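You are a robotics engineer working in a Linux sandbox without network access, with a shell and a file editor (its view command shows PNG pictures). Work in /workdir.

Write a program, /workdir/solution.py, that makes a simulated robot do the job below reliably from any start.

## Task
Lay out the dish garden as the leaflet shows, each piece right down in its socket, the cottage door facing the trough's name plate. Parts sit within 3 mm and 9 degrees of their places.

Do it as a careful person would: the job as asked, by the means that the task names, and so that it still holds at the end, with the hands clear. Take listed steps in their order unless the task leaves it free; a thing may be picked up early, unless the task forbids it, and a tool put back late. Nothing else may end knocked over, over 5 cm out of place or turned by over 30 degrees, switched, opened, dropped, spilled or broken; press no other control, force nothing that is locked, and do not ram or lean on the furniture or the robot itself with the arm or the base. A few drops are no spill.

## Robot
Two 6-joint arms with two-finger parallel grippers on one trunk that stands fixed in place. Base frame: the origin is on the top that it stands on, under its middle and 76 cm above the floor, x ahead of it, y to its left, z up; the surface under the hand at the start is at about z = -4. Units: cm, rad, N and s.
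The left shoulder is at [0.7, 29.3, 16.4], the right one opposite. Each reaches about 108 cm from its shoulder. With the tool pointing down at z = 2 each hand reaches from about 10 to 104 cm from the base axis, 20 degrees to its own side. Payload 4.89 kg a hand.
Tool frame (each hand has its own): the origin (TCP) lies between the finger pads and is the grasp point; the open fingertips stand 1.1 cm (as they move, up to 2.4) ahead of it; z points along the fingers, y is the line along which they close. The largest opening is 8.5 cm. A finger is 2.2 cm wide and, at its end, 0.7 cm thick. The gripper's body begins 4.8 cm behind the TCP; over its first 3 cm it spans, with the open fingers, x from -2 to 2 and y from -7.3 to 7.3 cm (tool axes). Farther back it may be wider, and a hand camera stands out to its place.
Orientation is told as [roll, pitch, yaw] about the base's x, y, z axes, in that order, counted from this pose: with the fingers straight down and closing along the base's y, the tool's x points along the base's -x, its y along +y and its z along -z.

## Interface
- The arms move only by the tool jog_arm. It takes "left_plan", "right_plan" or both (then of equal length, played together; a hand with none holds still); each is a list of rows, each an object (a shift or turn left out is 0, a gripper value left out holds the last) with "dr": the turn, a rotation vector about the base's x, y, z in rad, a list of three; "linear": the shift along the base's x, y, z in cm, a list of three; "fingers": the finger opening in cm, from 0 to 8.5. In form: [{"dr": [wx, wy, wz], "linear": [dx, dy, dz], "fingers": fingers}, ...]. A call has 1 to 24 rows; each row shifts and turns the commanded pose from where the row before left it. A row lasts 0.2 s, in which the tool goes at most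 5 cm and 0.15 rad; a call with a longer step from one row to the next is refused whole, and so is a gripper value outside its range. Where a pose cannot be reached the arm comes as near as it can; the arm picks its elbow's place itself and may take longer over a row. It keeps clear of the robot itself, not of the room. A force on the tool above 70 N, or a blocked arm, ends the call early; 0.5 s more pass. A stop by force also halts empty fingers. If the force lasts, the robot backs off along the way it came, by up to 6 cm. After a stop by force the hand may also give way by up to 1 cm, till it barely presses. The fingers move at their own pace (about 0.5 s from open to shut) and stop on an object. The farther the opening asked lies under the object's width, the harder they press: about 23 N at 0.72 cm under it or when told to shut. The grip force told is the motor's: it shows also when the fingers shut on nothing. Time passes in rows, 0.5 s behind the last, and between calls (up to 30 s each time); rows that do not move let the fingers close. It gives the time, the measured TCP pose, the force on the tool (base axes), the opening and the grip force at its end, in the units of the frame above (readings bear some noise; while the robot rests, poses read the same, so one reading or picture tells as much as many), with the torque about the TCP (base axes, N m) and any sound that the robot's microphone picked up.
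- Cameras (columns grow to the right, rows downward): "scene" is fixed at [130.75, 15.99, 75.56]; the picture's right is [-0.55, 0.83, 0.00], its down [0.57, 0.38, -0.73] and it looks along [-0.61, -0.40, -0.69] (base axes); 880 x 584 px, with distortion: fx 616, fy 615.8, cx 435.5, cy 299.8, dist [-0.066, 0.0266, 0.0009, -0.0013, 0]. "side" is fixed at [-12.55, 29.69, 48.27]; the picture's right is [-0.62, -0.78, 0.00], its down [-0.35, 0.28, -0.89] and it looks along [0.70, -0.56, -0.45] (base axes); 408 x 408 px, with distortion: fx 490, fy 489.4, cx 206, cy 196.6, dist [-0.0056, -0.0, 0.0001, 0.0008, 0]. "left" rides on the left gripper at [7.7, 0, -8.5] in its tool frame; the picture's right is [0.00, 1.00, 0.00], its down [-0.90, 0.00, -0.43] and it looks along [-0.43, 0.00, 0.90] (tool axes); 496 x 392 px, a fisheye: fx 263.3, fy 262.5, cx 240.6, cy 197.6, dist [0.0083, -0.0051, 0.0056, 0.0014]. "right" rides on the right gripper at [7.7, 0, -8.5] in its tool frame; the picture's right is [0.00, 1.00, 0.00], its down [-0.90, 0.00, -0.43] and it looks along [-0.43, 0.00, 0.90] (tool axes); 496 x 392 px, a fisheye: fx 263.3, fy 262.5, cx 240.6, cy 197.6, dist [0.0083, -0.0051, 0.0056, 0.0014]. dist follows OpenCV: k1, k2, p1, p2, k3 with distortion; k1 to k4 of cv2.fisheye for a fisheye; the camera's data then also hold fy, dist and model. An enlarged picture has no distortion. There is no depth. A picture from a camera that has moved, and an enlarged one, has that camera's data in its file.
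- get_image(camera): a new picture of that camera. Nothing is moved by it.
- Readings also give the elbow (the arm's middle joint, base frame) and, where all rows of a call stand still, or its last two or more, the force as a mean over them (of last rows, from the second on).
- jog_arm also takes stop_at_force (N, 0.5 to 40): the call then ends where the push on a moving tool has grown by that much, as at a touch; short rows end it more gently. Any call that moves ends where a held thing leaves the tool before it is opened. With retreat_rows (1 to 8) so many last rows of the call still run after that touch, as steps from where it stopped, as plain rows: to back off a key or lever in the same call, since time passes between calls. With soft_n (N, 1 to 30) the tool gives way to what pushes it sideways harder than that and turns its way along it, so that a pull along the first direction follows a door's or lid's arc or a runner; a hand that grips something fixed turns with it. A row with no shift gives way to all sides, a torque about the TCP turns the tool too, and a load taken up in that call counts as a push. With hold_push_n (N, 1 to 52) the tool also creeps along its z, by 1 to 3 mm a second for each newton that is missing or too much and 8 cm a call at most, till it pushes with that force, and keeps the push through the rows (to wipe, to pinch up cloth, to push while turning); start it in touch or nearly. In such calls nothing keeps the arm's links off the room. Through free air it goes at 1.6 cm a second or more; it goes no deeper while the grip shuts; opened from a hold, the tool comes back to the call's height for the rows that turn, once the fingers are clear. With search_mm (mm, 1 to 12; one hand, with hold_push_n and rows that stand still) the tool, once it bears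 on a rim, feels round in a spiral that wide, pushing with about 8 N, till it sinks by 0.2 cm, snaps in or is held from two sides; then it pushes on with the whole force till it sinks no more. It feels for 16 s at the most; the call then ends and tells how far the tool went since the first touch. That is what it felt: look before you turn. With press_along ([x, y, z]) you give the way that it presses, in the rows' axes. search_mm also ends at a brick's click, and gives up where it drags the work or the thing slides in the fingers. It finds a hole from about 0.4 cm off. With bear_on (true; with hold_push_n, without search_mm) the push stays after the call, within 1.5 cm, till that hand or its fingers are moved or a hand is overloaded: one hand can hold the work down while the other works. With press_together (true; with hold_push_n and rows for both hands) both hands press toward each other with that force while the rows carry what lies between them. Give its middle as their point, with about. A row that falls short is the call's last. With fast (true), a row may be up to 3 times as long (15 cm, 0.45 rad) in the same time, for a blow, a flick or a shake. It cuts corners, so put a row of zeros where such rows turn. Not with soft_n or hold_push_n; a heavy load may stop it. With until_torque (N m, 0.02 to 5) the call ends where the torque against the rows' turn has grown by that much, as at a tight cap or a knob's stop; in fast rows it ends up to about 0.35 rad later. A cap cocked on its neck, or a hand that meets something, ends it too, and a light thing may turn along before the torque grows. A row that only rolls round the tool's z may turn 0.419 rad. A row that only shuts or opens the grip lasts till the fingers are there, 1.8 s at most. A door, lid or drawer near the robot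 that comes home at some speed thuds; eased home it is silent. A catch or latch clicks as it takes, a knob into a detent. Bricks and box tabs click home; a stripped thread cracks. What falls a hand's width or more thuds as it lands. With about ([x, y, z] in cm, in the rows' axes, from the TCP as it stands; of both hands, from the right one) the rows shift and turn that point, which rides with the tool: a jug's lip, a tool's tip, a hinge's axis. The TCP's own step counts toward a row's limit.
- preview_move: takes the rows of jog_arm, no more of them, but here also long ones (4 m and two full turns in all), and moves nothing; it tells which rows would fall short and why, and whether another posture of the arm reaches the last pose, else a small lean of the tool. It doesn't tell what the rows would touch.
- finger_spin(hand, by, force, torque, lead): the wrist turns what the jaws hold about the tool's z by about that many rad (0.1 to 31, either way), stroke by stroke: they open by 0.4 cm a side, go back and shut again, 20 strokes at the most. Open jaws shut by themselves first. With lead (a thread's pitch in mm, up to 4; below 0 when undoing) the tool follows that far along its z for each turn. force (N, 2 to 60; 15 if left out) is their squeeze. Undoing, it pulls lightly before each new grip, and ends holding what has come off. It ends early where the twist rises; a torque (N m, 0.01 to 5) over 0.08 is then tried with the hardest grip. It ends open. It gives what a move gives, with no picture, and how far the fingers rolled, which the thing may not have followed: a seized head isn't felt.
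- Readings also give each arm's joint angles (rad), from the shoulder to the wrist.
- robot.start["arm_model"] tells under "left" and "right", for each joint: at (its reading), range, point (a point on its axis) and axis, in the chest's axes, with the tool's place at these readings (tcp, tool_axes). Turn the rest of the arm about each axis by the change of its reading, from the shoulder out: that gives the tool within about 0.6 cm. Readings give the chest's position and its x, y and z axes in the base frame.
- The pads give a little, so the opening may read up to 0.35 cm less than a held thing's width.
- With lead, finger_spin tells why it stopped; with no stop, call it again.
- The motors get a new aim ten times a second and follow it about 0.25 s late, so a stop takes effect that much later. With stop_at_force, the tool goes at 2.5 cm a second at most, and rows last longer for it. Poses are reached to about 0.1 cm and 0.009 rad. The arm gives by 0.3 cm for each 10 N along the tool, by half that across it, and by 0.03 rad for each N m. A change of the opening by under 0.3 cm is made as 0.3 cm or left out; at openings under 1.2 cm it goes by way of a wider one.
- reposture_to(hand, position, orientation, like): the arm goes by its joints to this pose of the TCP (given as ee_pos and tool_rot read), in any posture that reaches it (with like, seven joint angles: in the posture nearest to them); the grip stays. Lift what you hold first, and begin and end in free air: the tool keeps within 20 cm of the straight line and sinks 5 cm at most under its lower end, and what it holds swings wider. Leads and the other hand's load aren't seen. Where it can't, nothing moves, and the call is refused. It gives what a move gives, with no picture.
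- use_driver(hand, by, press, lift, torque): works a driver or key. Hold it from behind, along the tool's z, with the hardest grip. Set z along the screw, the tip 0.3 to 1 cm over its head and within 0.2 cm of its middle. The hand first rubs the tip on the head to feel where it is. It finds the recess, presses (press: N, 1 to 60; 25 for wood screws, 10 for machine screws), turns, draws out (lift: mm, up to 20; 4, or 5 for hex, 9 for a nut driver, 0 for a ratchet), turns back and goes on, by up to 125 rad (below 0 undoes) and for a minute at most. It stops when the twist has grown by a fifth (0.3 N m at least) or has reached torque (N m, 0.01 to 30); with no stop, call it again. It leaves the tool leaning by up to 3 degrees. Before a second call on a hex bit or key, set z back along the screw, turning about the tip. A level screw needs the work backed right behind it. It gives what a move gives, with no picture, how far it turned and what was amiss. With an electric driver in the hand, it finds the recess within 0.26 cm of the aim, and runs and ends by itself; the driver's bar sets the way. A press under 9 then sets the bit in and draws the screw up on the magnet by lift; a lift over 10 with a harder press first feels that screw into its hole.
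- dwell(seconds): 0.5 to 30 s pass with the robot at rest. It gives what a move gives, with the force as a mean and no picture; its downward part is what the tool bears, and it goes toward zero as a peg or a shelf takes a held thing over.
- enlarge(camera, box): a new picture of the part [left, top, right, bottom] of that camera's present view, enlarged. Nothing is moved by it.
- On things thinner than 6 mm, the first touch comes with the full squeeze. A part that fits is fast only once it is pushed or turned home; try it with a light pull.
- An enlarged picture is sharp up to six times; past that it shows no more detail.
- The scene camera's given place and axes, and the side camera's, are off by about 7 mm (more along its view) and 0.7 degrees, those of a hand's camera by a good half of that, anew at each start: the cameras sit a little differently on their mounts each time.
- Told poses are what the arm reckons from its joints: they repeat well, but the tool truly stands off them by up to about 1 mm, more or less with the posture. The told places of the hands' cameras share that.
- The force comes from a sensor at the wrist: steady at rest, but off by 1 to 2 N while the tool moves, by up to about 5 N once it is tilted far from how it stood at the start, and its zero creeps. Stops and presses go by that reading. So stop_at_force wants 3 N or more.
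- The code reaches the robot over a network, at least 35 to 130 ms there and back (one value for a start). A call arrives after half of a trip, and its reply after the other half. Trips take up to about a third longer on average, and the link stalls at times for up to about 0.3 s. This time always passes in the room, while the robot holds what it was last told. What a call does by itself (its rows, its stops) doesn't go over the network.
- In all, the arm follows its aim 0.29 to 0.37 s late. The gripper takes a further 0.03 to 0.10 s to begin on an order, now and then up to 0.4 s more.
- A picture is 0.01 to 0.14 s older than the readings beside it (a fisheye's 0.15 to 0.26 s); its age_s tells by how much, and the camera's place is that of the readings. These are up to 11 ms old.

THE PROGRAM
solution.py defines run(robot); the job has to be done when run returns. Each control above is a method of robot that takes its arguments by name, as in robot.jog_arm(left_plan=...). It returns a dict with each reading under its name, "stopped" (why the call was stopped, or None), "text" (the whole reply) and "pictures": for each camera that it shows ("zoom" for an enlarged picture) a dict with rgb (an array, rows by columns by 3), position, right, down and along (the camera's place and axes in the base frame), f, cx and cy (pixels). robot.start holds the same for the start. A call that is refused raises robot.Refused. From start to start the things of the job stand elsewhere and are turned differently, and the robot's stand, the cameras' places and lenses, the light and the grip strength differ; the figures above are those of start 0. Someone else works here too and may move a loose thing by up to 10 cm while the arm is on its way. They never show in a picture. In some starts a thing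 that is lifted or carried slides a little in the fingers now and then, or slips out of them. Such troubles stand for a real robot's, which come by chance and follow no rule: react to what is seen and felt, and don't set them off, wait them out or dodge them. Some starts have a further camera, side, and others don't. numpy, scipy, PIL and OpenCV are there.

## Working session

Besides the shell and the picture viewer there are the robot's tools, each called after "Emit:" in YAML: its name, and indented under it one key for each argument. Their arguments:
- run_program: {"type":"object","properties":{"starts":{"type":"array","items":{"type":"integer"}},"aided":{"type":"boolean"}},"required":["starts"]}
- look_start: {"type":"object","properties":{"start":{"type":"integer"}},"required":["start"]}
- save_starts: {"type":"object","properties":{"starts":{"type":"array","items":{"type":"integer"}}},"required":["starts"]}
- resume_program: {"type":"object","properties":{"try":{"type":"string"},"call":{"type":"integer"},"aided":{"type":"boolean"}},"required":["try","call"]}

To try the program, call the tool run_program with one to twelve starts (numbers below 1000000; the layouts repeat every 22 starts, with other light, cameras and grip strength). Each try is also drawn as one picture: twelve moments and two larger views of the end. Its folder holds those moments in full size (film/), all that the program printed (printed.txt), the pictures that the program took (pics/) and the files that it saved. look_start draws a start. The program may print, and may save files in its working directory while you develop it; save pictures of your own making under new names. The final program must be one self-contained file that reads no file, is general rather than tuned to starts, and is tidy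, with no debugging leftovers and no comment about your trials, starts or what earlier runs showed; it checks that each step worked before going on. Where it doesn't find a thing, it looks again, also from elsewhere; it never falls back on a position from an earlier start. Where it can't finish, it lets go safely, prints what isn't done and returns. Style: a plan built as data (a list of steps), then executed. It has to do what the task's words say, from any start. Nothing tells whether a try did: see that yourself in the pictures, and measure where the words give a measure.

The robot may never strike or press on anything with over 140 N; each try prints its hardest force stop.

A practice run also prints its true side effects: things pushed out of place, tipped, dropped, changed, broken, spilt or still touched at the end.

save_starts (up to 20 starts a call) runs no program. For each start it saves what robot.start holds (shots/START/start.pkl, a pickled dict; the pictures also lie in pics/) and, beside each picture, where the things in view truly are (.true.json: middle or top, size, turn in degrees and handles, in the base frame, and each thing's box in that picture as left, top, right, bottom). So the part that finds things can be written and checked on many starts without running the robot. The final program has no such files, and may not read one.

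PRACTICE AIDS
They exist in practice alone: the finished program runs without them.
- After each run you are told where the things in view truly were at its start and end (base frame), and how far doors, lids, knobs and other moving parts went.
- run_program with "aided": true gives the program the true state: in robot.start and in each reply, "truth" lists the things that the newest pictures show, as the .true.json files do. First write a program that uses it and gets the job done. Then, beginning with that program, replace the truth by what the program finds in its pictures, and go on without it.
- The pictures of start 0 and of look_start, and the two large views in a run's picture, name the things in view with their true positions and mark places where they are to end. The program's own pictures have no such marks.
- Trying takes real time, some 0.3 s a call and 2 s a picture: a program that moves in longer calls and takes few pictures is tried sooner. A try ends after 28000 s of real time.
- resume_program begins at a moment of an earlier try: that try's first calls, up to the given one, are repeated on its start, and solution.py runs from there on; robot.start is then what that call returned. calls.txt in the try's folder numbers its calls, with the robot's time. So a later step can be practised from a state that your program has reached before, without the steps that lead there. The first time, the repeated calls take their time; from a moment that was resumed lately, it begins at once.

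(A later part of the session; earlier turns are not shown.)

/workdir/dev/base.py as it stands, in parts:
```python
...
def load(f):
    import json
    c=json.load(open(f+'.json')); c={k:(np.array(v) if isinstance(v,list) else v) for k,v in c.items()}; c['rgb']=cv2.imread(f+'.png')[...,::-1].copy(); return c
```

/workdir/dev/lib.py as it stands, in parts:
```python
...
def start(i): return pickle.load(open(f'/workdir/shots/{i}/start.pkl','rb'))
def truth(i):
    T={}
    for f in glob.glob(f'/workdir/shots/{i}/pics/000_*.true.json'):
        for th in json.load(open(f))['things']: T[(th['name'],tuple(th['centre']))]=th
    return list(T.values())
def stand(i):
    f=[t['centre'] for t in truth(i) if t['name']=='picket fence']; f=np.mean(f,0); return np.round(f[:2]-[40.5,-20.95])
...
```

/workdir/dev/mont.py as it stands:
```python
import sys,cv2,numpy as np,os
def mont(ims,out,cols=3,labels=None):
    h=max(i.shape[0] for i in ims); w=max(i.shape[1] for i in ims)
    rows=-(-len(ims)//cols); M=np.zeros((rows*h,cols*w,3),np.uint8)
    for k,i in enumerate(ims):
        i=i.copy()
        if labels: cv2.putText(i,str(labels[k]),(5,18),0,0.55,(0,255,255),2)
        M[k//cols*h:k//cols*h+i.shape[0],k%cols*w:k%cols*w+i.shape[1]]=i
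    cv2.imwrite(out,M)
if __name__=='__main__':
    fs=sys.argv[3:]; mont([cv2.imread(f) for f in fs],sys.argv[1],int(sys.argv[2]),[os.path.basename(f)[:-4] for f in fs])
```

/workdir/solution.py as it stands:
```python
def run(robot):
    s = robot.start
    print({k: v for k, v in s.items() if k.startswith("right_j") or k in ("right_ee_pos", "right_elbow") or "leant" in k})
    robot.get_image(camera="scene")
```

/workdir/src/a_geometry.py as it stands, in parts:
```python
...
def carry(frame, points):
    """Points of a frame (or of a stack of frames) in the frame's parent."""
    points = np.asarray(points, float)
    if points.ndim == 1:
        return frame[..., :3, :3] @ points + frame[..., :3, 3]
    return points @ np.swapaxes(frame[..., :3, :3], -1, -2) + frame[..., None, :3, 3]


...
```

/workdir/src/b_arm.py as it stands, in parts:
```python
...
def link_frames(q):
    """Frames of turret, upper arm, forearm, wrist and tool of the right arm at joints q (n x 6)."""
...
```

Emit:
resume_program:
  try: "020_start55"
  call: 103

```text
start 55: the program ran to its end; ended at 244 s after 1 calls; force stops 0; side effects: garden leaflet is still touched; picture: runs/022_start55/film.png
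truly, at the start (base frame, cm): cottage middle [48.5, -31.8, -0.7], turned -180.0 degrees; cottage roof middle [56.3, -16.1, -1.1], turned 7.0 degrees; cottage chimney middle [41.5, -6.5, -1.1], turned 143.0 degrees; plug fern middle [108.9, -12.6, -2.8], turned -40.0 degrees; garden toadstool middle [33.1, -39.7, -1.9], turned -122.0 degrees; picket fence middle [40.5, -24.5, -0.8], turned -180.0 degrees; wishing well middle [57.6, -7.5, -0.1], turned -6.0 degrees; plug nerve plant middle [103.1, -39.1, -2.5], turned 12.0 degrees; lantern post middle [62.9, -4.8, -0.6], turned 46.0 degrees; picket fence middle [40.5, -17.4, -0.8], turned 180.0 degrees; garden bridge middle [37.6, -1.4, -1.5], turned 97.0 degrees; lantern firebox middle [96.8, -20.1, -1.6], turned 73.0 degrees; garden toadstool middle [30.4, -5.4, -0.7], turned -159.0 degrees; plug echeveria middle [25.3, -29.4, -1.4], turned -115.0 degrees; lantern roof middle [49.0, -3.4, -1.7], turned -22.0 degrees; straw beehive middle [92.6, -34.6, -0.8], turned 67.0 degrees
truly, at the end (base frame, cm): cottage middle [48.5, -31.8, -0.7], turned 180.0 degrees; cottage roof middle [56.3, -16.1, -1.1], turned 7.0 degrees; cottage chimney middle [41.5, -6.5, -1.1], turned 143.0 degrees; plug fern middle [64.2, 5.3, -2.8], turned 99.0 degrees; garden toadstool middle [33.1, -39.7, -1.9], turned -122.0 degrees; picket fence middle [40.5, -24.5, -0.8], turned 180.0 degrees; wishing well middle [57.6, -7.5, -0.1], turned -6.0 degrees; plug nerve plant middle [103.1, -39.1, -2.5], turned 12.0 degrees; lantern post middle [62.9, -4.8, -0.6], turned 46.0 degrees; picket fence middle [40.5, -17.4, -0.8], turned 180.0 degrees; garden bridge middle [35.5, -1.4, -2.0], turned 89.0 degrees; lantern firebox middle [96.8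, -20.1, -1.6], turned 73.0 degrees; garden toadstool middle [30.4, -5.4, -0.7], turned -159.0 degrees; plug echeveria middle [68.8, -24.8, 2.0], turned -155.0 degrees; lantern roof middle [49.0, -3.4, -1.7], turned -22.0 degrees; straw beehive middle [92.6, -34.6, -0.8], turned 66.0 degrees
{'right_ee_pos': [102.57, -37.38, -0.5], 'right_joint angles': [0.007, 1.41, 0.0, 0.288, 1.977, 1.972, 1.527], 'right_elbow': [48.0, -41.01, 23.19], 'the right forearm leant on something, up to 5 N': ''}
```

Emit:
resume_program:
  try: "020_start62"
  call: 199

```text
start 62: the program ran to its end; ended at 388 s after 1 calls; force stops 0; side effects: garden leaflet is still touched; picture: runs/023_start62/film.png
truly, at the start (base frame, cm): cottage middle [34.6, -44.9, -1.9], turned 111.0 degrees; cottage roof middle [33.1, -8.7, -1.1], turned 151.0 degrees; cottage chimney middle [40.0, -16.7, -1.1], turned 37.0 degrees; plug fern middle [87.2, -38.6, 0.1], turned 124.0 degrees; garden toadstool middle [20.2, -27.9, -1.9], turned -168.0 degrees; picket fence middle [35.5, -29.5, -0.8], turned 180.0 degrees; wishing well middle [40.0, -11.5, -0.1], turned 113.0 degrees; plug nerve plant middle [105.5, -14.0, -1.5], turned -53.0 degrees; lantern post middle [18.2, -10.2, -3.0], turned -86.0 degrees; picket fence middle [35.5, -22.4, -0.8], turned 180.0 degrees; garden bridge middle [54.8, -30.4, -0.9], turned 93.0 degrees; lantern firebox middle [100.5, -28.1, -1.6], turned 65.0 degrees; garden toadstool middle [54.7, -21.1, -0.7], turned 109.0 degrees; plug echeveria middle [22.1, -33.7, -1.4], turned 173.0 degrees; lantern roof middle [26.8, -45.7, -2.9], turned 35.0 degrees; straw beehive middle [102.8, -44.0, -2.0], turned 170.0 degrees
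truly, at the end (base frame, cm): cottage middle [83.5, -28.8, 1.9], turned -180.0 degrees; cottage roof middle [83.5, -28.8, 5.0], turned -180.0 degrees; cottage chimney middle [82.3, -28.8, 6.7], turned 1.0 degrees; plug fern middle [76.8, -29.9, 2.3], turned 76.0 degrees; garden toadstool middle [20.2, -27.9, -1.9], turned -168.0 degrees; picket fence middle [35.5, -29.5, -0.8], turned -180.0 degrees; wishing well middle [40.0, -11.5, -0.1], turned 113.0 degrees; plug nerve plant middle [68.7, -29.9, 1.9], turned 169.0 degrees; lantern post middle [18.2, -10.2, -3.0], turned -86.0 degrees; picket fence middle [35.5, -22.4, -0.8], turned 180.0 degrees; garden bridge middle [54.8, -30.4, -0.9], turned 93.0 degrees; lantern firebox middle [100.5, -28.1, -1.6], turned 65.0 degrees; garden toadstool middle [54.7, -21.1, -0.7], turned 109.0 degrees; plug echeveria middle [63.8, -30.0, 2.0], turned -84.0 degrees; lantern roof middle [26.8, -45.7, -2.9], turned 35.0 degrees; straw beehive middle [102.8, -44.0, -2.0], turned 170.0 degrees
{'right_ee_pos': [102.24, -43.07, -0.74], 'right_joint angles': [-0.052, 1.325, 0.0, 0.504, 2.18, 1.97, 0.817], 'right_elbow': [47.19, -43.51, 26.8], 'the right forearm leant on something, up to 6 N': ''}
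```

```bash
cd /workdir; cat > dev/t61.py <<'E'
exec(open('/workdir/dev/lib.py').read())
for i in range(40):
    L=[t for t in truth(i) if 'leaflet' in t['name']]
    print(i,stand(i),[(np.array(t['centre'])-O-[*stand(i),0],t['size'],t['yaw'],t['tilt'],t.get('foot_top_z')) for t in L][:1])
E
python dev/t61.py | head -24;  python -c "
import json;d=json.load(open('/workdir/runs/020_start55/end.json'));print([t for t in d['things'] if 'leaflet' in t['name']]); print(d.keys())"
```

```text
0 [0. 0.] []
1 [-5. -5.] []
2 [0. 0.] []
3 [-5. -5.] []
4 [-5. -5.] [(array([-12.3 , -25.62,   9.3 ]), [42.0, 19.3, 26.5], -180.0, 0, [-4.0, 22.5])]
5 [-5. -5.] []
6 [0. 0.] []
7 [-5. -5.] []
8 [-5.  0.] []
9 [0. 0.] []
10 [-5. -5.] []
11 [0. 0.] []
12 [-5. -5.] []
13 [-5. -5.] []
14 [0. 0.] []
15 [-5. -5.] []
16 [-5. -5.] []
17 [-5.  0.] []
18 [-5. -5.] []
19 [0. 0.] []
20 [-5. -5.] []
21 [-5. -5.] []
22 [0. 0.] []
23 [-5. -5.] []
[]
dict_keys(['things'])
```

```bash
cd /workdir; cat > dev/t62.py <<'E'
exec(open('/workdir/dev/lib.py').read())
# true leaflet face
u=np.linspace(0,1,160); xs=np.linspace(-33.3,8.7,211)
face=np.array([[x,-15.97-14.98*t,-4+26.5*t] for x in xs for t in u])
D=[('A-',[-0.091,0.96,0.937],0),('A',[-0.089,0.97,0.923],0),('A2-',[-0.059,1.011,0.941],0),('B-',[-0.122,0.955,0.937],0),('B',[-0.119,0.962,0.93],0),('C-',[0.04,1.482,0.311],0),('C',[0.04,1.491,0.305],0),('D-',[-0.002,1.424,0.288],0),('D',[0.0,1.422,0.311],0),
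   ('E',[0.007,1.41,0.288],0),('F',[-0.052,1.325,0.504],1)]
def boxd(p,lo,hi):
    d=np.maximum(np.array(lo)-p,p-np.array(hi)); return np.linalg.norm(np.maximum(d,0),axis=1)+np.minimum(d.max(1),0)
def cyl(p,r,y0):
    d=np.c_[np.hypot(p[:,0],p[:,2]-39.2)-r,y0-p[:,1]]; return np.linalg.norm(np.maximum(d,0),axis=1)+np.minimum(d.max(1),0)
sets=[(n,carry(inv(link_frames(np.r_[q,0,0,0])[2][0]),face+O+np.array([-5,-5,0])*s)) for n,q,s in D]
sets.append(('G',carry(inv(link_frames(np.array([0.255,1.407,0.421,0,0,0]))[2][0]),np.array([[87.2+i*.7,-23.9+j*.7,8.35] for i in np.linspace(-1,1,9) for j in np.linspace(-1,1,9)]))))
for n,p in sets:
    r=np.linalg.norm(p-[0,0,39.2],axis=1); t=np.hypot(p[:,0],p[:,1]-.7)+100*((p[:,2]>39.2)|(p[:,2]<0))
    print(n,'nearest',p[r.argmin()],round(r.min(),2),'tube',p[t.argmin()],round(t.min(),2),'box',boxd(p,[-4,-4.4,35],[4,8,43.2]).min().round(2),'cyl',cyl(p,4,-5).min().round(2))
E
python dev/t62.py; cat runs/019_start0/printed.txt | tail -3; python - <<'E'
import pickle
s=pickle.load(open('/workdir/shots/0/start.pkl','rb')); print(s['arm_model']['right'])
E
```

```text
A- nearest [ 5.36 -1.68 41.23] 5.97 tube [ 6.06 -1.88 39.15] 6.58 box 0.66 cyl 1.72
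A nearest [ 5.2  -1.8  41.05] 5.81 tube [ 5.84 -1.98 39.16] 6.42 box 0.46 cyl 1.52
A2- nearest [ 1.97 -3.76 40.26] 4.38 tube [ 2.42 -3.83 39.15] 5.14 box -1.37 cyl -1.43
B- nearest [ 5.81  0.51 41.01] 6.11 tube [ 6.44  0.27 39.13] 6.45 box 1.03 cyl 2.08
B nearest [ 5.57  0.32 40.96] 5.85 tube [ 6.2   0.08 39.08] 6.23 box 0.78 cyl 1.84
C- nearest [ 2.19 -4.   39.53] 4.57 tube [ 2.44 -3.89 39.18] 5.2 box -0.99 cyl -1.28
C nearest [ 2.19 -3.72 39.54] 4.33 tube [ 2.44 -3.61 39.19] 4.95 box -1.18 cyl -1.46
D- nearest [ 2.08 -3.82 39.55] 4.37 tube [ 2.3  -3.73 39.18] 4.99 box -1.14 cyl -1.39
D nearest [ 2.02 -3.61 39.51] 4.15 tube [ 2.42 -3.42 39.17] 4.78 box -1.28 cyl -1.58
E nearest [ 2.72 -4.83 39.58] 5.56 tube [ 2.77 -4.83 39.18] 6.18 box -0.22 cyl -0.55
F nearest [ 2.82 -4.47 38.61] 5.32 tube [ 2.98 -4.38 38.65] 5.89 box -0.37 cyl -0.71
G nearest [ 4.14 -2.11 43.18] 6.12 tube [ 3.8  -2.47 44.49] 104.94 box 0.13 cyl 1.58
{'at': [0.08814, -0.6463, 0.0, 2.20854, 1.56259, 1.57115, 0.08849], 'range': [[-2.96706, 2.96706], [-1.65806, 1.95477], [0.0, 0.0], [0.03491, 2.86234], [-1.15192, 4.76475], [-2.96706, 2.96706], [-3.05433, 3.05433]], 'point': [[6.0, -42.0, 0.0], [4.78, -28.25, 0.0], [4.78, -28.25, 0.0], [-19.56, -43.56, 33.93], [19.49, -40.1, 34.27], [18.37, -27.45, 34.27], [28.34, -26.58, 24.27]], 'axis': [[0.0, 0.0, 1.0], [-0.0881, 0.9961, 0.0], [0.0, 0.0, 0.0], [-0.0881, 0.9961, 0.0], [0.0881, -0.9961, 0.0], [-0.9961, -0.0881, -0.0003], [0.0003, -0.0003, -1.0]], 'slides': [False, False, False, False, False, False, False], 'tcp': [28.34, -26.58, 10.07], 'tool_axes': [[-1.0, 0.0002, -0.0003], [0.0002, 1.0, -0.0003], [0.0003, -0.0003, -1.0]]}
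```

```bash
cd /workdir; grep -B1 leant runs/019_start5/out.txt | sed 's/np.float64//g' | cut -c1-200; grep -rn "LINK_BALLS\|LINK_START" src/*.py | cut -c1-170; cat src/h_bench.py | sed -n 1,72p
```

```text
low shelf {} None [0.0, 0.688, 1.262, 2.0, 1.567, -0.002] 0.59 16 [-40.98 -16.12  48.91] elbow [-41.81 -17.02  49.31]
low shelf {'the right forearm leant on something, up to 74 N': ''} stopped in row 2 (right hand): the arm was blocked (forearm on something outside); the commanded pose is now the measured one [0.003,
--
low shelf {} None [-0.08, 0.688, 1.264, 2.002, 1.569, 0.003] 0.59 16 [-40.94 -18.35  48.91] elbow [-41.79 -19.23  49.18]
low shelf {'the right forearm leant on something, up to 81 N': ''} stopped in row 2 (right hand): the arm was blocked (forearm on something outside); the commanded pose is now the measured one [-0.079
--
low shelf {} None [-0.161, 0.689, 1.26, 2.0, 1.567, 0.002] -0.0 13 [-40.85 -14.16  49.21] elbow [-42.   -21.34  49.2 ]
low shelf {'the right forearm leant on something, up to 106 N': ''} stopped in row 2 (right hand): the arm was blocked (forearm on something outside); the commanded pose is now the measured one [-0.15
--
low shelf {} None [0.08, 0.672, 1.279, 2.004, 1.574, 0.0] 0.32 16 [-41.72 -13.95  49.34] elbow [-42.51 -14.93  49.7 ]
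low shelf {'the right forearm leant on something, up to 41 N': ''} None [0.082, 0.665, 1.288, 2.004, 1.574, 0.002] 0.15 16 [-41.96 -13.91  49.52] elbow [-42.69 -14.83  49.81]
--
low shelf {} None [0.159, 0.63, 1.316, 1.993, 1.567, -0.002] 0.08 16 [-43.5  -12.05  50.42] elbow [-44.19 -13.02  50.69]
low shelf {'the right forearm leant on something, up to 35 N': ''} None [0.162, 0.62, 1.333, 2.002, 1.574, 0.0] -0.11 16 [-43.86 -12.03  50.66] elbow [-44.61 -13.04  50.99]
src/b_arm.py:54:LINK_BALLS = (
src/b_arm.py:107:    parts = [carry(MIRROR[side] @ frame, balls[:, :3]) for frame, balls in zip(frames, LINK_BALLS)]
src/b_arm.py:109:    return np.concatenate(parts, axis=1), np.concatenate([balls[:, 3] for balls in LINK_BALLS + (extra,)])
src/b_arm.py:112:LINK_START = np.cumsum([0] + [len(balls) for balls in LINK_BALLS])
src/c_space.py:49:    def link_room(self, side, q, count=LINK_START[4]):
src/c_space.py:52:        first, hand, own = LINK_START[1], LINK_START[4] + 2, LINK_START[2] + 9
src/c_space.py:62:    def working_room(self, side, q, count=LINK_START[4]):
src/h_bench.py:42:LINK_SHAPES = [Shape([hull_of(balls[k:k + 4]) for k in range(0, len(balls) - 1, 3)]) for balls in LINK_BALLS]
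src/j_moves.py:88:        hand = np.vstack([hand_balls(pinch.span), LINK_BALLS[4]])
# ---------------------------------------------------------------- the trough, its board, and what hides them

ROUND_SOCKETS = [(-10.8, -5.6, 1.2), (-6.0, -5.5, 1.2), (2.0, -5.5, 1.2), (-10.6, 0.0, 0.5), (-5.2, 1.2, 0.3),
                 (-0.4, 1.2, 0.3), (11.0, 1.4, 0.35), (-10.1, 5.8, 0.5), (-5.6, 6.2, 0.35),
                 (1.8, 6.6, 0.3), (5.8, 6.6, 0.3), (8.0, 6.6, 0.3), (12.0, 6.6, 0.3)]
SQUARE_SOCKETS = [(8.7, -4.5, 2.31, 1.81), (4.7, 1.7, 1.31, 1.31)]
RING_Z, RING_WIDTH = 0.665, 0.383
# The blocks on the board that the kit came in: middle, half sizes and top.
HOLDERS = [(-47.25, -12.5, 1.15, 1.15, -1.8), (-39.25, -12.5, 2.0, 2.0, -2.0), (-47.25, 1.9, 3.25, 0.86, -1.8),
           (-39.25, 1.9, 2.86, 0.86, -1.8), (-39.25, -5.2, 2.86, 0.86, -1.8), (-39.25, 9.0, 1.85, 1.85, -2.0),
           (-31.25, 9.0, 0.97, 0.97, -1.8), (-31.25, 1.9, 1.15, 1.15, -1.8), (-31.25, -5.2, 0.97, 0.97, -1.8),
           (20.8, 9.0, 1.15, 1.15, -1.8), (20.8, -5.2, 1.85, 1.85, -2.0), (20.8, -12.5, 1.85, 1.85, -2.0)]
TABLE = block(TABLE_X, TABLE_Y, (-80, TABLE_Z))
BELOW_SOCKETS = block(TROUGH_X, TROUGH_Y, (-9, -0.4))
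TRAY = [block(BOARD_X, BOARD_Y, (-9, BOARD_Z)), block(TROUGH_X, TROUGH_Y, (-9, MOSS_Z)),
        *[block((x - 0.35, x + 0.35), TROUGH_Y, (-9, TROUGH_TOP)) for x in (-13.55, 13.55)],
        *[block(TROUGH_X, (y - 0.35, y + 0.35), (-9, TROUGH_TOP)) for y in (-9.05, 9.05)],
        *[block((x - a, x + a), (y - b, y + b), (-9, top)) for x, y, a, b, top in HOLDERS]]


def ring_parts():
    parts = []
    for paint, grown, zs in (("ring", RING_WIDTH, (RING_Z - 0.004, RING_Z)), ("moss", 0, (RING_Z - 0.002, RING_Z + 0.002))):
        parts += [lathe(paint, [(r + grown, z) for z in zs], (x, y), 16 if r < 1 else 24) for x, y, r in ROUND_SOCKETS]
        parts += [stack(paint, [(a + grown, b + grown, z) for z in zs], (x, y)) for x, y, a, b in SQUARE_SOCKETS]
    return parts


def shape_of(solids, plain):
    signs = np.array([[i, j, k] for i in (-1, 1) for j in (-1, 1) for k in (-1, 1)])
    return Shape([Part("wood", carry(solid.frame, signs * solid.half)) for solid in solids], plain=plain)


def hull_of(balls):
    ways = unit([[i, j, k] for i in (-1, 0, 1) for j in (-1, 0, 1) for k in (-1, 0, 1) if (i + j + k) % 2])
    return Part("wood", (balls[:, None, :3] + 1.15 * balls[:, None, 3:] * ways).reshape(-1, 3))


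RINGS = Shape(ring_parts())
TRAY_SHAPE = shape_of(TRAY, True)
SCREENS = [shape_of([FURNITURE["leaflet"], FURNITURE["leaflet stand"]], False), shape_of([FURNITURE["counter"]], True)]
LINK_SHAPES = [Shape([hull_of(balls[k:k + 4]) for k in range(0, len(balls) - 1, 3)]) for balls in LINK_BALLS]


@lru_cache(maxsize=None)
def finger_shape(opening):
    face, tip = opening / 2, fingertip(opening)
    finger = [cuboid("wood", (-1.15, 1.15), (face, face + 0.8), (tip - 3.8, tip)),
              stack("wood", [(0.8, 0.35, tip - 0.4), (0.9, 0.75, tip - 1.6), (0.9, 0.75, tip - 4)], (0, face + 0.8)),
              hull_of(finger_balls(opening)[38:54])]
    return Shape(finger + [Part("wood", part.corners * [1, -1, 1]) for part in finger])


def arm_blockers(side, q, tool, opening, own_camera):
    """The shapes of an arm; for the camera that rides on it, only its fingers matter."""
    fingers = [(finger_shape(round(opening, 1)), tool)]
    if own_camera:
        return fingers
    links = [(shape, MIRROR[side] @ frame[0]) for shape, frame in zip(LINK_SHAPES, link_frames(q))]
    return fingers + links + [(HAND_SHAPE, tool)]


HAND_SHAPE = Shape([hull_of(BODY_BALLS)])


def within(points, xs, ys, border=0.0):
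    return ((np.abs(points[..., 0] - np.mean(xs)) < np.ptp(xs) / 2 + border)
            & (np.abs(points[..., 1] - np.mean(ys)) < np.ptp(ys) / 2 + border))


def impassable(space):
    """The solids that no piece can be inside of."""
```

```bash
cd /workdir && ls; ls src dev snap; wc -l src/*; cat build.py
```

```text
__pycache__
build.py
dev
pics
runs
shots
snap
solution.py
src
start0
v
dev:
base.py
boot.py
cal0.pkl
cal0.py
cal1.pkl
cal2.pkl
cal3.pkl
col0.pkl
col0.py
col1.py
col2.pkl
col2.py
collect.py
dims.pkl
ed.py
ev.py
exp1.py
exp2.py
exp3.py
fitdims.py
fitroom.py
fits.pkl
fittrough.py
fittrough2.py
lib.py
mk.sh
models.py
mont.py
moves_0.pkl
moves_11.pkl
names.py
o1.txt
o2.txt
p1.py
rests.pkl
rig0.py
show.py
show.sh
show2.py
solution_collect.py
stack.py
t1.py
t10.py
t11.py
t12.py
t13.py
t14.py
t15.py
t16.py
t17.py
t18.py
t19.py
t2.py
t20.py
t21.py
t22.py
t23.py
t24.py
t25.py
t26.py
t27.py
t3.py
t30.py
t31.py
t32.py
t33.py
t34.py
t35.py
t36.py
t37.py
t38.py
t39.py
t4.py
t40.py
t41.py
t42.py
t43.py
t44.py
t45.py
t46.py
t47.py
t48.py
t49.py
t5.py
t50.py
t51.py
t52.py
t53.py
t54.py
t55.py
t56.py
t57.py
t58.py
t59.py
t6.py
t60.py
t61.py
t62.py
t7.py
t8.py
t9.py
tail.py

snap:
old_m_job.py
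src_01
src_02
src_03
src_04
src_05
src_06

src:
a_geometry.py
b_arm.py
c_space.py
d_paints.py
e_shapes.py
f_sight.py
g_kit.py
h_bench.py
i_finding.py
j_moves.py
k_rig.py
l_plan.py
m_scout.py
n_job.py
   144 src/a_geometry.py
   120 src/b_arm.py
   204 src/c_space.py
    52 src/d_paints.py
    88 src/e_shapes.py
   342 src/f_sight.py
   181 src/g_kit.py
   173 src/h_bench.py
   206 src/i_finding.py
   242 src/j_moves.py
   113 src/k_rig.py
    24 src/l_plan.py
   209 src/m_scout.py
   305 src/n_job.py
  2403 total
import glob,sys,re
src='\n\n'.join(open(f).read() for f in sorted(glob.glob('/workdir/src/[a-z]_*.py')))
if 'final' in sys.argv: src=''.join(l for l in src.splitlines(True) if '#DBG' not in l)
else: src+=open('/workdir/dev/tail.py').read()
open('/workdir/solution.py','w').write(src); compile(src,'solution.py','exec'); print(len(src.splitlines()),'lines')
```

```bash
cd /workdir && cat src/a_geometry.py src/b_arm.py src/c_space.py
```

```text
"""Lays out the dish garden as its leaflet shows, with two arms and their cameras.

Lengths are in cm and angles in rad. A pose is a 4 x 4 matrix in the base frame.
"""
from collections import namedtuple
from contextlib import suppress
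from copy import copy
from dataclasses import dataclass, field, replace
from functools import cached_property, lru_cache
from itertools import islice

import cv2
import numpy as np
from scipy.optimize import least_squares
from scipy.spatial import ConvexHull
from scipy.spatial.transform import Rotation

cv2.setNumThreads(1)


class Setback(Exception):
    """Something did not go as it should; the message says what."""


# ---------------------------------------------------------------- poses and solids

X, Y, Z = np.eye(3)
DEG = np.pi / 180


def unit(v):
    v = np.asarray(v, float)
    return v / np.maximum(np.linalg.norm(v, axis=-1, keepdims=True), 1e-12)


def spin(vector):
    """Rotation matrices of rotation vectors."""
    return Rotation.from_rotvec(vector).as_matrix()


def turn_of(matrix):
    """Rotation vectors of rotation matrices."""
    return Rotation.from_matrix(matrix).as_rotvec()


def angle_between(a, b):
    return np.arccos(np.clip(np.sum(unit(a) * unit(b), axis=-1), -1, 1))


def swing(a, b):
    """The shortest rotation that takes direction a to direction b."""
    axis = np.cross(a, b)
    if np.linalg.norm(axis) < 1e-9:
        axis = np.cross(a, X if abs(a[0]) < 0.9 else Y)
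    return spin(unit(axis) * angle_between(a, b))


def pose(at=(0, 0, 0), rotation=np.eye(3)):
    at, rotation = np.asarray(at, float), np.asarray(rotation, float)
    out = np.zeros(np.broadcast_shapes(at.shape[:-1], rotation.shape[:-2]) + (4, 4))
    out[..., :3, :3], out[..., :3, 3], out[..., 3, 3] = rotation, at, 1
    return out


def inv(frame):
    back = np.swapaxes(frame[..., :3, :3], -1, -2)
    return pose(-(back @ frame[..., :3, 3:])[..., 0], back)


def carry(frame, points):
    """Points of a frame (or of a stack of frames) in the frame's parent."""
    points = np.asarray(points, float)
    if points.ndim == 1:
        return frame[..., :3, :3] @ points + frame[..., :3, 3]
    return points @ np.swapaxes(frame[..., :3, :3], -1, -2) + frame[..., None, :3, 3]


def shifted(frame, by):
    out = frame.copy()
    out[..., :3, 3] += by
    return out


def nudged(frame, twist):
    """The frame shifted by twist[:3] and turned about its origin by twist[3:], in parent axes."""
    return pose(frame[:3, 3] + twist[:3], spin(twist[3:]) @ frame[:3, :3])


def between(a, b, shares):
    """Poses on the straight way from a to b."""
    shares = np.asarray(shares, float)[:, None]
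    turn = turn_of(b[:3, :3] @ a[:3, :3].T)
    return pose(a[:3, 3] + shares * (b[:3, 3] - a[:3, 3]), spin(shares * turn) @ a[:3, :3])


def apart(a, b):
    """Distance and angle between two poses."""
    return np.linalg.norm(a[:3, 3] - b[:3, 3]), np.linalg.norm(turn_of(a[:3, :3] @ b[:3, :3].T))


def around(spot, radius):
    """Points that span a ball."""
    return spot + radius * unit([[i, j, k] for i in (-1, 0, 1) for j in (-1, 0, 1) for k in (-1, 0, 1)])


def direction(azimuth, elevation):
    return spin(azimuth * DEG * Z) @ spin(-elevation * DEG * Y) @ X


Solid = namedtuple("Solid", "frame half rounding")


def block(xs, ys, zs, frame=np.eye(4)):
    low, high = np.array([xs, ys, zs], float).T
    return Solid(frame @ pose((low + high) / 2), (high - low) / 2, 0.0)


def drum(radius, zs, at=(0, 0)):
    middle = pose([*at, (zs[0] + zs[1]) / 2])
    return Solid(middle, np.array([radius, radius, (zs[1] - zs[0]) / 2]), radius)


def placed(solids, frame):
    return [solid._replace(frame=frame @ solid.frame) for solid in solids]


def distance_to(solids, points, within=6.0):
    """Signed distance from each point to the nearest solid, capped at `within`."""
    flat = points.reshape(-1, 3).astype(np.float32)
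    best = np.full(len(flat), within, np.float32)
    for frame, half, rounding in solids:
        extent = np.abs(frame[:3, :3]) @ half + within
        near = np.flatnonzero(np.abs(flat[:, 2] - frame[2, 3]) < extent[2])
        for axis in (1, 0):
            near = near[np.abs(flat[near, axis] - frame[axis, 3]) < extent[axis]]
        if len(near):
            x, y, z = (np.abs((flat[near] - frame[:3, 3]) @ frame[:3, :3]) - half).T
            side = corner_distance(x + rounding, y + rounding) - rounding
            best[near] = np.minimum(best[near], corner_distance(side, z))
    return best.reshape(points.shape[:-1])


def corner_distance(a, b):
    return np.hypot(np.maximum(a, 0), np.maximum(b, 0)) + np.minimum(np.maximum(a, b), 0)
# ---------------------------------------------------------------- the arms and hands

SIDES = ("right", "left")
MIRROR = {"right": np.eye(4), "left": np.diag([1.0, -1, 1, 1])}
TOOL_DOWN = np.diag([-1.0, 1, -1])
SHOULDER = np.array([6.0, -42.0, 16.41])
UPPER_ARM, FOREARM, WRIST_OFFSET, WRIST_LINK, HAND_LENGTH = 42.5, 39.2, 13.4, 10.0, 24.2
JOINT_LOW = np.array([-1.2, -1.0, 0.10, -1.05, 0.40, -3.02])
JOINT_HIGH = np.array([1.7, 1.80, 2.768, 4.60, 2.74, 3.02])
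JOINT_WEIGHT = np.array([70.0, 70, 45, 25, 25, 9])
CAMERA_IN_TOOL = pose([7.686, 0, -8.472], spin(-0.4449 * Y) @ spin(np.pi / 2 * Z))
WIDEST = 8.5


def link_frames(q):
    """Frames of turret, upper arm, forearm, wrist and tool of the right arm at joints q (n x 6)."""
    pan, lift, elbow, pitch, lean, roll = np.atleast_2d(q).T[..., None]
    turret = pose(SHOULDER, spin(pan * Z))
    upper = turret @ pose(rotation=spin(lift * Y))
    fore = upper @ pose([0, 0, UPPER_ARM], spin(elbow * Y))
    wrist = fore @ pose([0, WRIST_OFFSET, FOREARM], spin(-pitch * Y))
    flange = wrist @ pose([WRIST_LINK, 0, 0], spin((np.pi / 2 - lean) * X) @ spin(-roll * Z))
    return turret, upper, fore, wrist, flange @ pose([0, 0, -HAND_LENGTH], TOOL_DOWN)


def tool_at(side, q):
    return MIRROR[side] @ link_frames(q)[-1] @ MIRROR[side]


def joints_for(side, tools):
    """Joints that put the tool at these poses with the elbow up, and which poses are in reach."""
    tools = MIRROR[side] @ np.reshape(tools, (-1, 4, 4)) @ MIRROR[side]
    axes = tools[:, :3, :3] @ TOOL_DOWN
    x, y, z = (tools[:, :3, 3] + HAND_LENGTH * axes[:, :, 2] - SHOULDER).T
    out = np.sqrt(np.maximum(x * x + y * y - WRIST_OFFSET ** 2, 0))
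    pan = np.arctan2(y, x) - np.arctan2(WRIST_OFFSET, out)
    axes = spin(-pan[:, None] * Z) @ axes
    lean = np.arccos(np.clip(-axes[:, 1, 2], -1, 1))
    slope = np.arctan2(axes[:, 0, 2], axes[:, 2, 2])
    roll = -np.arctan2(axes[:, 1, 0], axes[:, 1, 1])
    r, z = out - WRIST_LINK * np.cos(slope), z + WRIST_LINK * np.sin(slope)
    bend = (r * r + z * z - UPPER_ARM ** 2 - FOREARM ** 2) / (2 * UPPER_ARM * FOREARM)
    elbow = np.arccos(np.clip(bend, -1, 1))
    lift = np.arctan2(r, z) - np.arctan2(FOREARM * np.sin(elbow), UPPER_ARM + FOREARM * np.cos(elbow))
    q = np.stack([pan, lift, elbow, lift + elbow - slope, lean, roll], axis=1)
    return q, (out > 8) & np.all((q > JOINT_LOW) & (q < JOINT_HIGH), axis=1)


def chain(a, b, count):
    """Balls (x, y, z, radius) in a row."""
    return np.linspace(a, b, count)


LINK_BALLS = (
    chain([0, 0, -10, 7], [0, 0, 1.5, 6.5], 3),
    np.vstack([chain([0, 8, 0, 6.2], [0, 16, 0, 6.2], 3), chain([0, 13.8, 7, 5.8], [0, 13.8, 36, 5.6], 7),
               chain([0, 8, 42.5, 6.2], [0, 16, 42.5, 6.2], 3)]),
    np.vstack([chain([0, 1.6, 0.9, 5.8], [0, 0.7, 9, 5.5], 4), chain([0, 0.7, 13, 5.3], [0, 0.7, 35, 4.4], 7),
               chain([0, -0.2, 39.2, 4.2], [0, 6, 39.2, 4.3], 3)]),
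    np.vstack([chain([-2.8, 0, 0, 4.4], [6, 0, 0, 4.2], 4), [[0, -4, 0, 4.2]]]),
    chain([0, 0, -26.2, 4.4], [0, 0, -12.5, 4.1], 6),
)
BODY_BALLS = np.vstack([
    chain([0, -2.1, -7.4, 2.3], [0, 2.1, -7.4, 2.3], 3), [[0, 0, -6.3, 2.1]],
    [[x, y, -10.6, 1.5] for x, y in 2.5 * np.c_[np.cos(np.arange(8) * np.pi / 4), np.sin(np.arange(8) * np.pi / 4)]],
    [[-4.8, y, z, 1.35] for y in (-0.95, 0.95) for z in (-9.1, -11.3)],
    [[x, y, z, 1.0] for y in (-0.75, 0.75) for x, z in ((8.3, -8.9), (9.3, -10.3), (7.1, -9.5), (7.8, -11.1))],
    [[5.3, 0, -11.6, 1.2]],
])


def fingertip(opening):
    """How far the fingertips stand ahead of the TCP."""
    return np.sqrt(5.75 ** 2 - (opening / 2 - 0.57) ** 2) - 3.3


def finger_balls(opening):
    """Both fingers as balls: small ones along the edges of the pads, larger ones for the linkage."""
    face, tip = opening / 2, fingertip(opening)
    edge = [(x, tip - 0.1) for x in (-1.0, -0.5, 0, 0.5, 1.0)]
    edge += [(x, tip - back) for x in (-1.0, 1.0) for back in (0.7, 1.4, 2.2, 3.0, 3.7)]
    balls = [[x, face + y, z, 0.1] for x, z in edge for y in (0.1, 0.6)]
    balls += [[x, face + 1.0, tip - back, 0.4] for x in (-0.4, 0.4) for back in (1.0, 1.8, 2.6, 3.4)]
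    for x in (-0.85, 0.85):
        balls += chain([x, face + 0.75, tip - 4.5, 0.75], [1.4 * x, 1.4, -7.6, 0.8], 4).tolist()
        balls += chain([x, face + 2.55, tip - 5.1, 0.8], [x, 6.0, -6.9 - 0.2 * opening, 0.85], 4).tolist()
    balls = np.array(balls)
    return np.vstack([balls, balls * [1, -1, 1, 1]])


def hand_balls(opening):
    return np.vstack([finger_balls(opening), BODY_BALLS])


def coarse_hand_balls(opening):
    """A few balls that enclose the hand, for travel."""
    face, tip = opening / 2, fingertip(opening)
    finger = np.array([[0, face + 0.6, tip - 0.9, 1.5], [0, face + 0.6, tip - 2.8, 1.5],
                       [0, face + 1.7, tip - 4.9, 2.1], [0, 5.0, -7.3, 2.7]])
    body = [[0, 0, -7.8, 3.6], [-4.5, 0, -10.2, 3.0], [8.1, 0, -9.9, 2.4]]
    return np.vstack([finger, finger * [1, -1, 1, 1], body])


def arm_balls(side, q, extra=np.zeros((0, 4))):
    """Centres (n x balls x 3) and radii of an arm, followed by further balls that ride on the tool."""
    frames = link_frames(q)
    parts = [carry(MIRROR[side] @ frame, balls[:, :3]) for frame, balls in zip(frames, LINK_BALLS)]
    parts.append(carry(MIRROR[side] @ frames[-1] @ MIRROR[side], extra[:, :3]))
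    return np.concatenate(parts, axis=1), np.concatenate([balls[:, 3] for balls in LINK_BALLS + (extra,)])


LINK_START = np.cumsum([0] + [len(balls) for balls in LINK_BALLS])
MAST = [block((-2, 2), (-2, 2), (0, 120)), block((-5, 6), (-5, 5), (0, 13))]


def ball_gaps(centres, radii, others, other_radii):
    """Smallest gap between two sets of balls, for each of n postures."""
    square = (np.sum(centres ** 2, -1)[..., None] + np.sum(others ** 2, -1)[..., None, :]
              - 2 * centres @ np.swapaxes(others, -1, -2))
    return (np.sqrt(np.maximum(square, 0)) - radii[:, None] - other_radii).min(axis=(-1, -2))
# ---------------------------------------------------------------- the room and ways through it

# The trough's frame has its origin under the trough's middle at z = 0, and its y points to the name plate.
# The trough and its board can slide; the room's frame is where the trough's frame is first seen.
TABLE_Z, BOARD_Z, MOSS_Z = -4.0, -2.8, 0.6
TABLE_X, TABLE_Y = (-58.4, 32.1), (-37.0, 43.4)
BOARD_X, BOARD_Y = (-52.2, 26.5), (-15.9, 15.9)
TROUGH_X, TROUGH_Y, TROUGH_TOP = (-13.9, 13.9), (-9.4, 9.4), 1.0
FURNITURE = {
    "wall": block((-230, 170), (-70, -37.0), (-80, 200)),
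    "low shelf": block((-49.4, 42), (-70, -15.33), (54.2, 150)),
    "high shelf": block((-230, -48.8), (-70, -15.53), (66.8, 150)),
    "bracket": block((-2.5, 2.5), (-6, 20.9), (0, 14), pose([-85.35, -34.73, 53.65], spin(0.5 * X))),
    "robot's table": block((-140, -60.7), (-35, 120), (-80, 0)),
    "things behind the robot": block((-140, -91), (-35, 120), (0, 28)),
    "counter": block((34.5, 100), (-40, 26), (-80, 10.7)),
    "things on the counter": block((37, 100), (-40, 30), (5, 17)),
    "leaflet": block((-33.3, 8.8), (0, 33.2), (-0.3, 8), pose([0, -15.9, -4], spin(2.085 * X))),
    "leaflet stand": block((-33.3, 8.8), (-37, -23.6), (-4, 9)),
}
CLUTTER_TOP = 3.6
CLUTTER = block(TABLE_X, TABLE_Y, (-80, CLUTTER_TOP))
OVER_TABLE = block((TABLE_X[0] + 2, TABLE_X[1] - 2), (TABLE_Y[0], TABLE_Y[1] - 4), (-80, 20))
# The right elbow passes under the wall bracket only folded and swung toward the wall.
ELBOW_GATE = np.array([
    [-0.25, -0.60, 2.70, 2.75, 1.2, 0], [-0.52, -0.40, 2.76, 3.30, 1.0, 0], [-0.63, -0.29, 2.76, 3.75, 1.0, 0],
    [-0.65, -0.20, 2.76, 3.85, 1.0, 0], [-0.56, -0.11, 2.76, 3.85, 1.0, 0], [-0.30, 0.00, 2.70, 3.70, 1.0, 0],
    [0.15, 0.08, 2.35, 2.75, 1.3, 0],
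])
RESTS = {"right": np.array([0.9, 0.4, 0.7, 1.6, 1.57, 0]), "left": np.array([-0.6, -0.2, 2.0, 1.8, 1.57, 0])}
RAISING = np.array([0, -0.5, -0.5, -1, 0, 0])
MARGIN, ARM_MARGIN = 0.7, 3.0


class Space:
    """Knows what stands where, and finds joint paths that keep clear of it."""

    def __init__(self):
        self.room, self.trough = np.eye(4), np.eye(4)
        self.postures = {}
        self.riding = {side: coarse_hand_balls(WIDEST) for side in SIDES}
        self.loaded = None
        self.clutter, self.tall = CLUTTER, []
        self.random = np.random.default_rng(0)

    def furniture(self):
        return placed(FURNITURE.values(), self.room) + MAST

    def link_room(self, side, q, count=LINK_START[4]):
        """Room to spare between an arm's first `count` balls and all that stands about, and between hand and arm."""
        centres, radii = arm_balls(side, q, self.riding[side])
        first, hand, own = LINK_START[1], LINK_START[4] + 2, LINK_START[2] + 9
        solids = self.furniture() + placed([self.clutter], self.room) + self.tall
        gaps = distance_to(solids, centres[:, first:count], 5.0 + radii.max()) - radii[first:count]
        to_itself = ball_gaps(centres[:, hand:], radii[hand:], centres[:, :own], radii[:own])
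        return np.minimum(gaps.min(1) - MARGIN, to_itself - 2 * MARGIN)

    def mate_room(self, side, q, mate_posture):
        mate = mate_of(side)
        return ball_gaps(*arm_balls(side, q, self.riding[side]), *arm_balls(mate, mate_posture, self.riding[mate])) - ARM_MARGIN

    def working_room(self, side, q, count=LINK_START[4]):
        """Room to spare for an arm while the other one rests."""
        return np.minimum(self.link_room(side, q, count), self.mate_room(side, q, RESTS[mate_of(side)]))

    def travel_room(self, side, q):
        """Room to spare for a whole arm, which travels above all that is on the table and keeps its load over it."""
        room = np.minimum(self.link_room(side, q, None), self.mate_room(side, q, self.postures[mate_of(side)]))
        if side == self.loaded:
            room = np.minimum(room, -distance_to(placed([OVER_TABLE], self.room), tool_at(side, q)[:, :3, 3]))
        return room

    def is_open(self, side, a, b, allowance=()):
        """Whether the straight joint move from a to b is clear.

        `allowance` lists (posture, lack) pairs: postures that are short of room already, from which
        the arm may move off as long as that gets no worse.
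        """
        q = np.linspace(a, b, 2 + int(joint_distance(a, b) / 1.5))
        for part in (q[::5], q):
            room = self.travel_room(side, part)
            need = np.zeros(len(part))
            for posture, lack in allowance:
                need = np.minimum(need, lack - 0.1 + 0.04 * joint_distance(part, posture))
            if np.any(room < need) or np.any(wrist_reach(part) < 7):
                return False
        return True

    def route(self, side, goal, effort=400):
        """Joint postures from the present one to the goal, joined by clear straight moves, or None."""
        start = self.postures[side]
        allowance = [(q, self.travel_room(side, q)[0]) for q in (start, goal)]
        allowance = [(q, lack) for q, lack in allowance if lack < 0]

        def is_open(a, b):
            return self.is_open(side, a, b, allowance)

        if is_open(start, goal):
            return [start, goal]
        path = self._swing_out(start, goal, is_open) or self._search(start, goal, is_open, effort)
        return path and self._shorten(path, is_open)

    @staticmethod
    def _swing_out(start, goal, is_open):
        """The shortest clear path of the usual shapes, which raise the hand and swing the turret out on their way."""
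        paths = [[start, *(np.r_[max(q[0], pan), q[1:]] + rise * RAISING for q in start + np.outer(shares, goal - start)), goal]
                 for rise in (0, 0.05, 0.12, 0.25) for pan in (-2, *np.arange(0.15, 1, 0.1))
                 for shares in ([0.25], [0.5], [0.75], [0, 0.5], [0.25, 0.75], [0.5, 1], [0, 1])]
        lengths = [joint_distance(np.array(path[1:]), np.array(path[:-1])).sum() for path in paths]
        for index in np.unique(np.round(lengths, 3), return_index=True)[1]:
            path = paths[index]
            if all(in_limits(q) and is_open(q, q) for q in path[1:-1]) and all(map(is_open, path, path[1:])):
                return path
        return None

    def _search(self, start, goal, is_open, effort):
        """Grows a tree of clear moves from each end until the two meet."""
        trees = [[start], [goal]], [[-1], [-1]]
        for attempt in range(effort):
            mine = attempt % 2
            aim = start + (goal - start) * self.random.uniform() + self.random.normal(size=6) * [.4, .25, .35, .5, .3, .3]
            aim = np.clip(aim, JOINT_LOW, JOINT_HIGH)
            for which in (mine, 1 - mine):
                nodes, parents = trees[0][which], trees[1][which]
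                nearest = int(np.argmin(joint_distance(np.array(nodes), aim)))
                span = max(joint_distance(nodes[nearest], aim), 1e-6)
                reach = [share for share in (1.0, 12 / span, 4 / span) if share <= 1]
                tip = next((q for q in (nodes[nearest] + share * (aim - nodes[nearest]) for share in reach)
                            if is_open(nodes[nearest], q)), None)
                if tip is None:
                    break
                nodes.append(tip)
                parents.append(nearest)
                if which != mine and np.allclose(tip, aim):
                    halves = [self._branch(trees[0][k], trees[1][k]) for k in (0, 1)]
                    return halves[0][::-1] + halves[1][1:]
                aim = tip
        return None

    @staticmethod
    def _branch(nodes, parents):
        branch, index = [], len(nodes) - 1
        while index >= 0:
            branch.append(nodes[index])
            index = parents[index]
        return branch

    @staticmethod
    def _shorten(path, is_open):
        short, index = [path[0]], 0
        while index < len(path) - 1:
            index = next(k for k in range(len(path) - 1, index, -1) if k == index + 1 or is_open(path[index], path[k]))
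            short.append(path[index])
        return short


def mate_of(side):
    return SIDES[1 - SIDES.index(side)]


def joint_distance(a, b):
    """Roughly how far the arm's parts travel between two postures."""
    return np.linalg.norm((a - b) * JOINT_WEIGHT, axis=-1)


def in_limits(q):
    return bool(np.all((q > JOINT_LOW) & (q < JOINT_HIGH)))


def wrist_reach(q):
    """How far the wrist stands out from the turret; near zero the turret's angle is undefined."""
    lift, bend = q[..., 1], q[..., 1] + q[..., 2]
    return UPPER_ARM * np.sin(lift) + FOREARM * np.sin(bend) + WRIST_LINK * np.cos(bend - q[..., 3])


def tool_attitudes(yaws, tilts, headings):
    """Tool axes for every yaw, with the fingers leaning by every tilt toward every heading."""
    leans = [np.zeros(3)] + [tilt * np.array([np.sin(h), -np.cos(h), 0]) for tilt in tilts for h in headings]
    return (spin(leans)[:, None] @ spin(np.outer(yaws, Z))[None] @ TOOL_DOWN).reshape(-1, 3, 3)


VIEW_ATTITUDES = tool_attitudes(np.arange(-165, 180, 30) * DEG, np.array([20, 40, 55]) * DEG, np.arange(0, 360, 45) * DEG)
VIEW_RAYS = unit([[np.tan(side), -np.tan(up), 1] for side in (-0.35, 0, 0.35) for up in (0.12, 0.42)])


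def viewing_postures(space, side, target, direction, distance):
    """Clear postures in which the hand camera sees the target from about that direction, best first."""
    rays = carry(pose(rotation=CAMERA_IN_TOOL[:3, :3]), VIEW_RAYS)
    target_in_tool = CAMERA_IN_TOOL[:3, 3] + distance * rays
    axes = np.repeat(VIEW_ATTITUDES, len(rays), axis=0)
    offsets = np.tile(target_in_tool, (len(VIEW_ATTITUDES), 1))
    tools = pose(target - (axes @ offsets[..., None])[..., 0], axes)
    q, reachable = joints_for(side, tools)
    eyes = carry(tools, CAMERA_IN_TOOL[:3, 3])
    miss = angle_between(eyes - target, direction)
    cost = miss + joint_distance(q, space.postures[side]) / 250
    order = np.flatnonzero(reachable & (miss < 0.6))
    order = order[np.argsort(cost[order])]
    for first in range(0, len(order), 40):
        batch = order[first:first + 40]
        for index in batch[space.working_room(side, q[batch], None) > 0.4]:
            sight = np.linspace(eyes[index], target, 16)[:-2]
            if distance_to(space.furniture(), sight).min() > 1.0:
                yield q[index]
```

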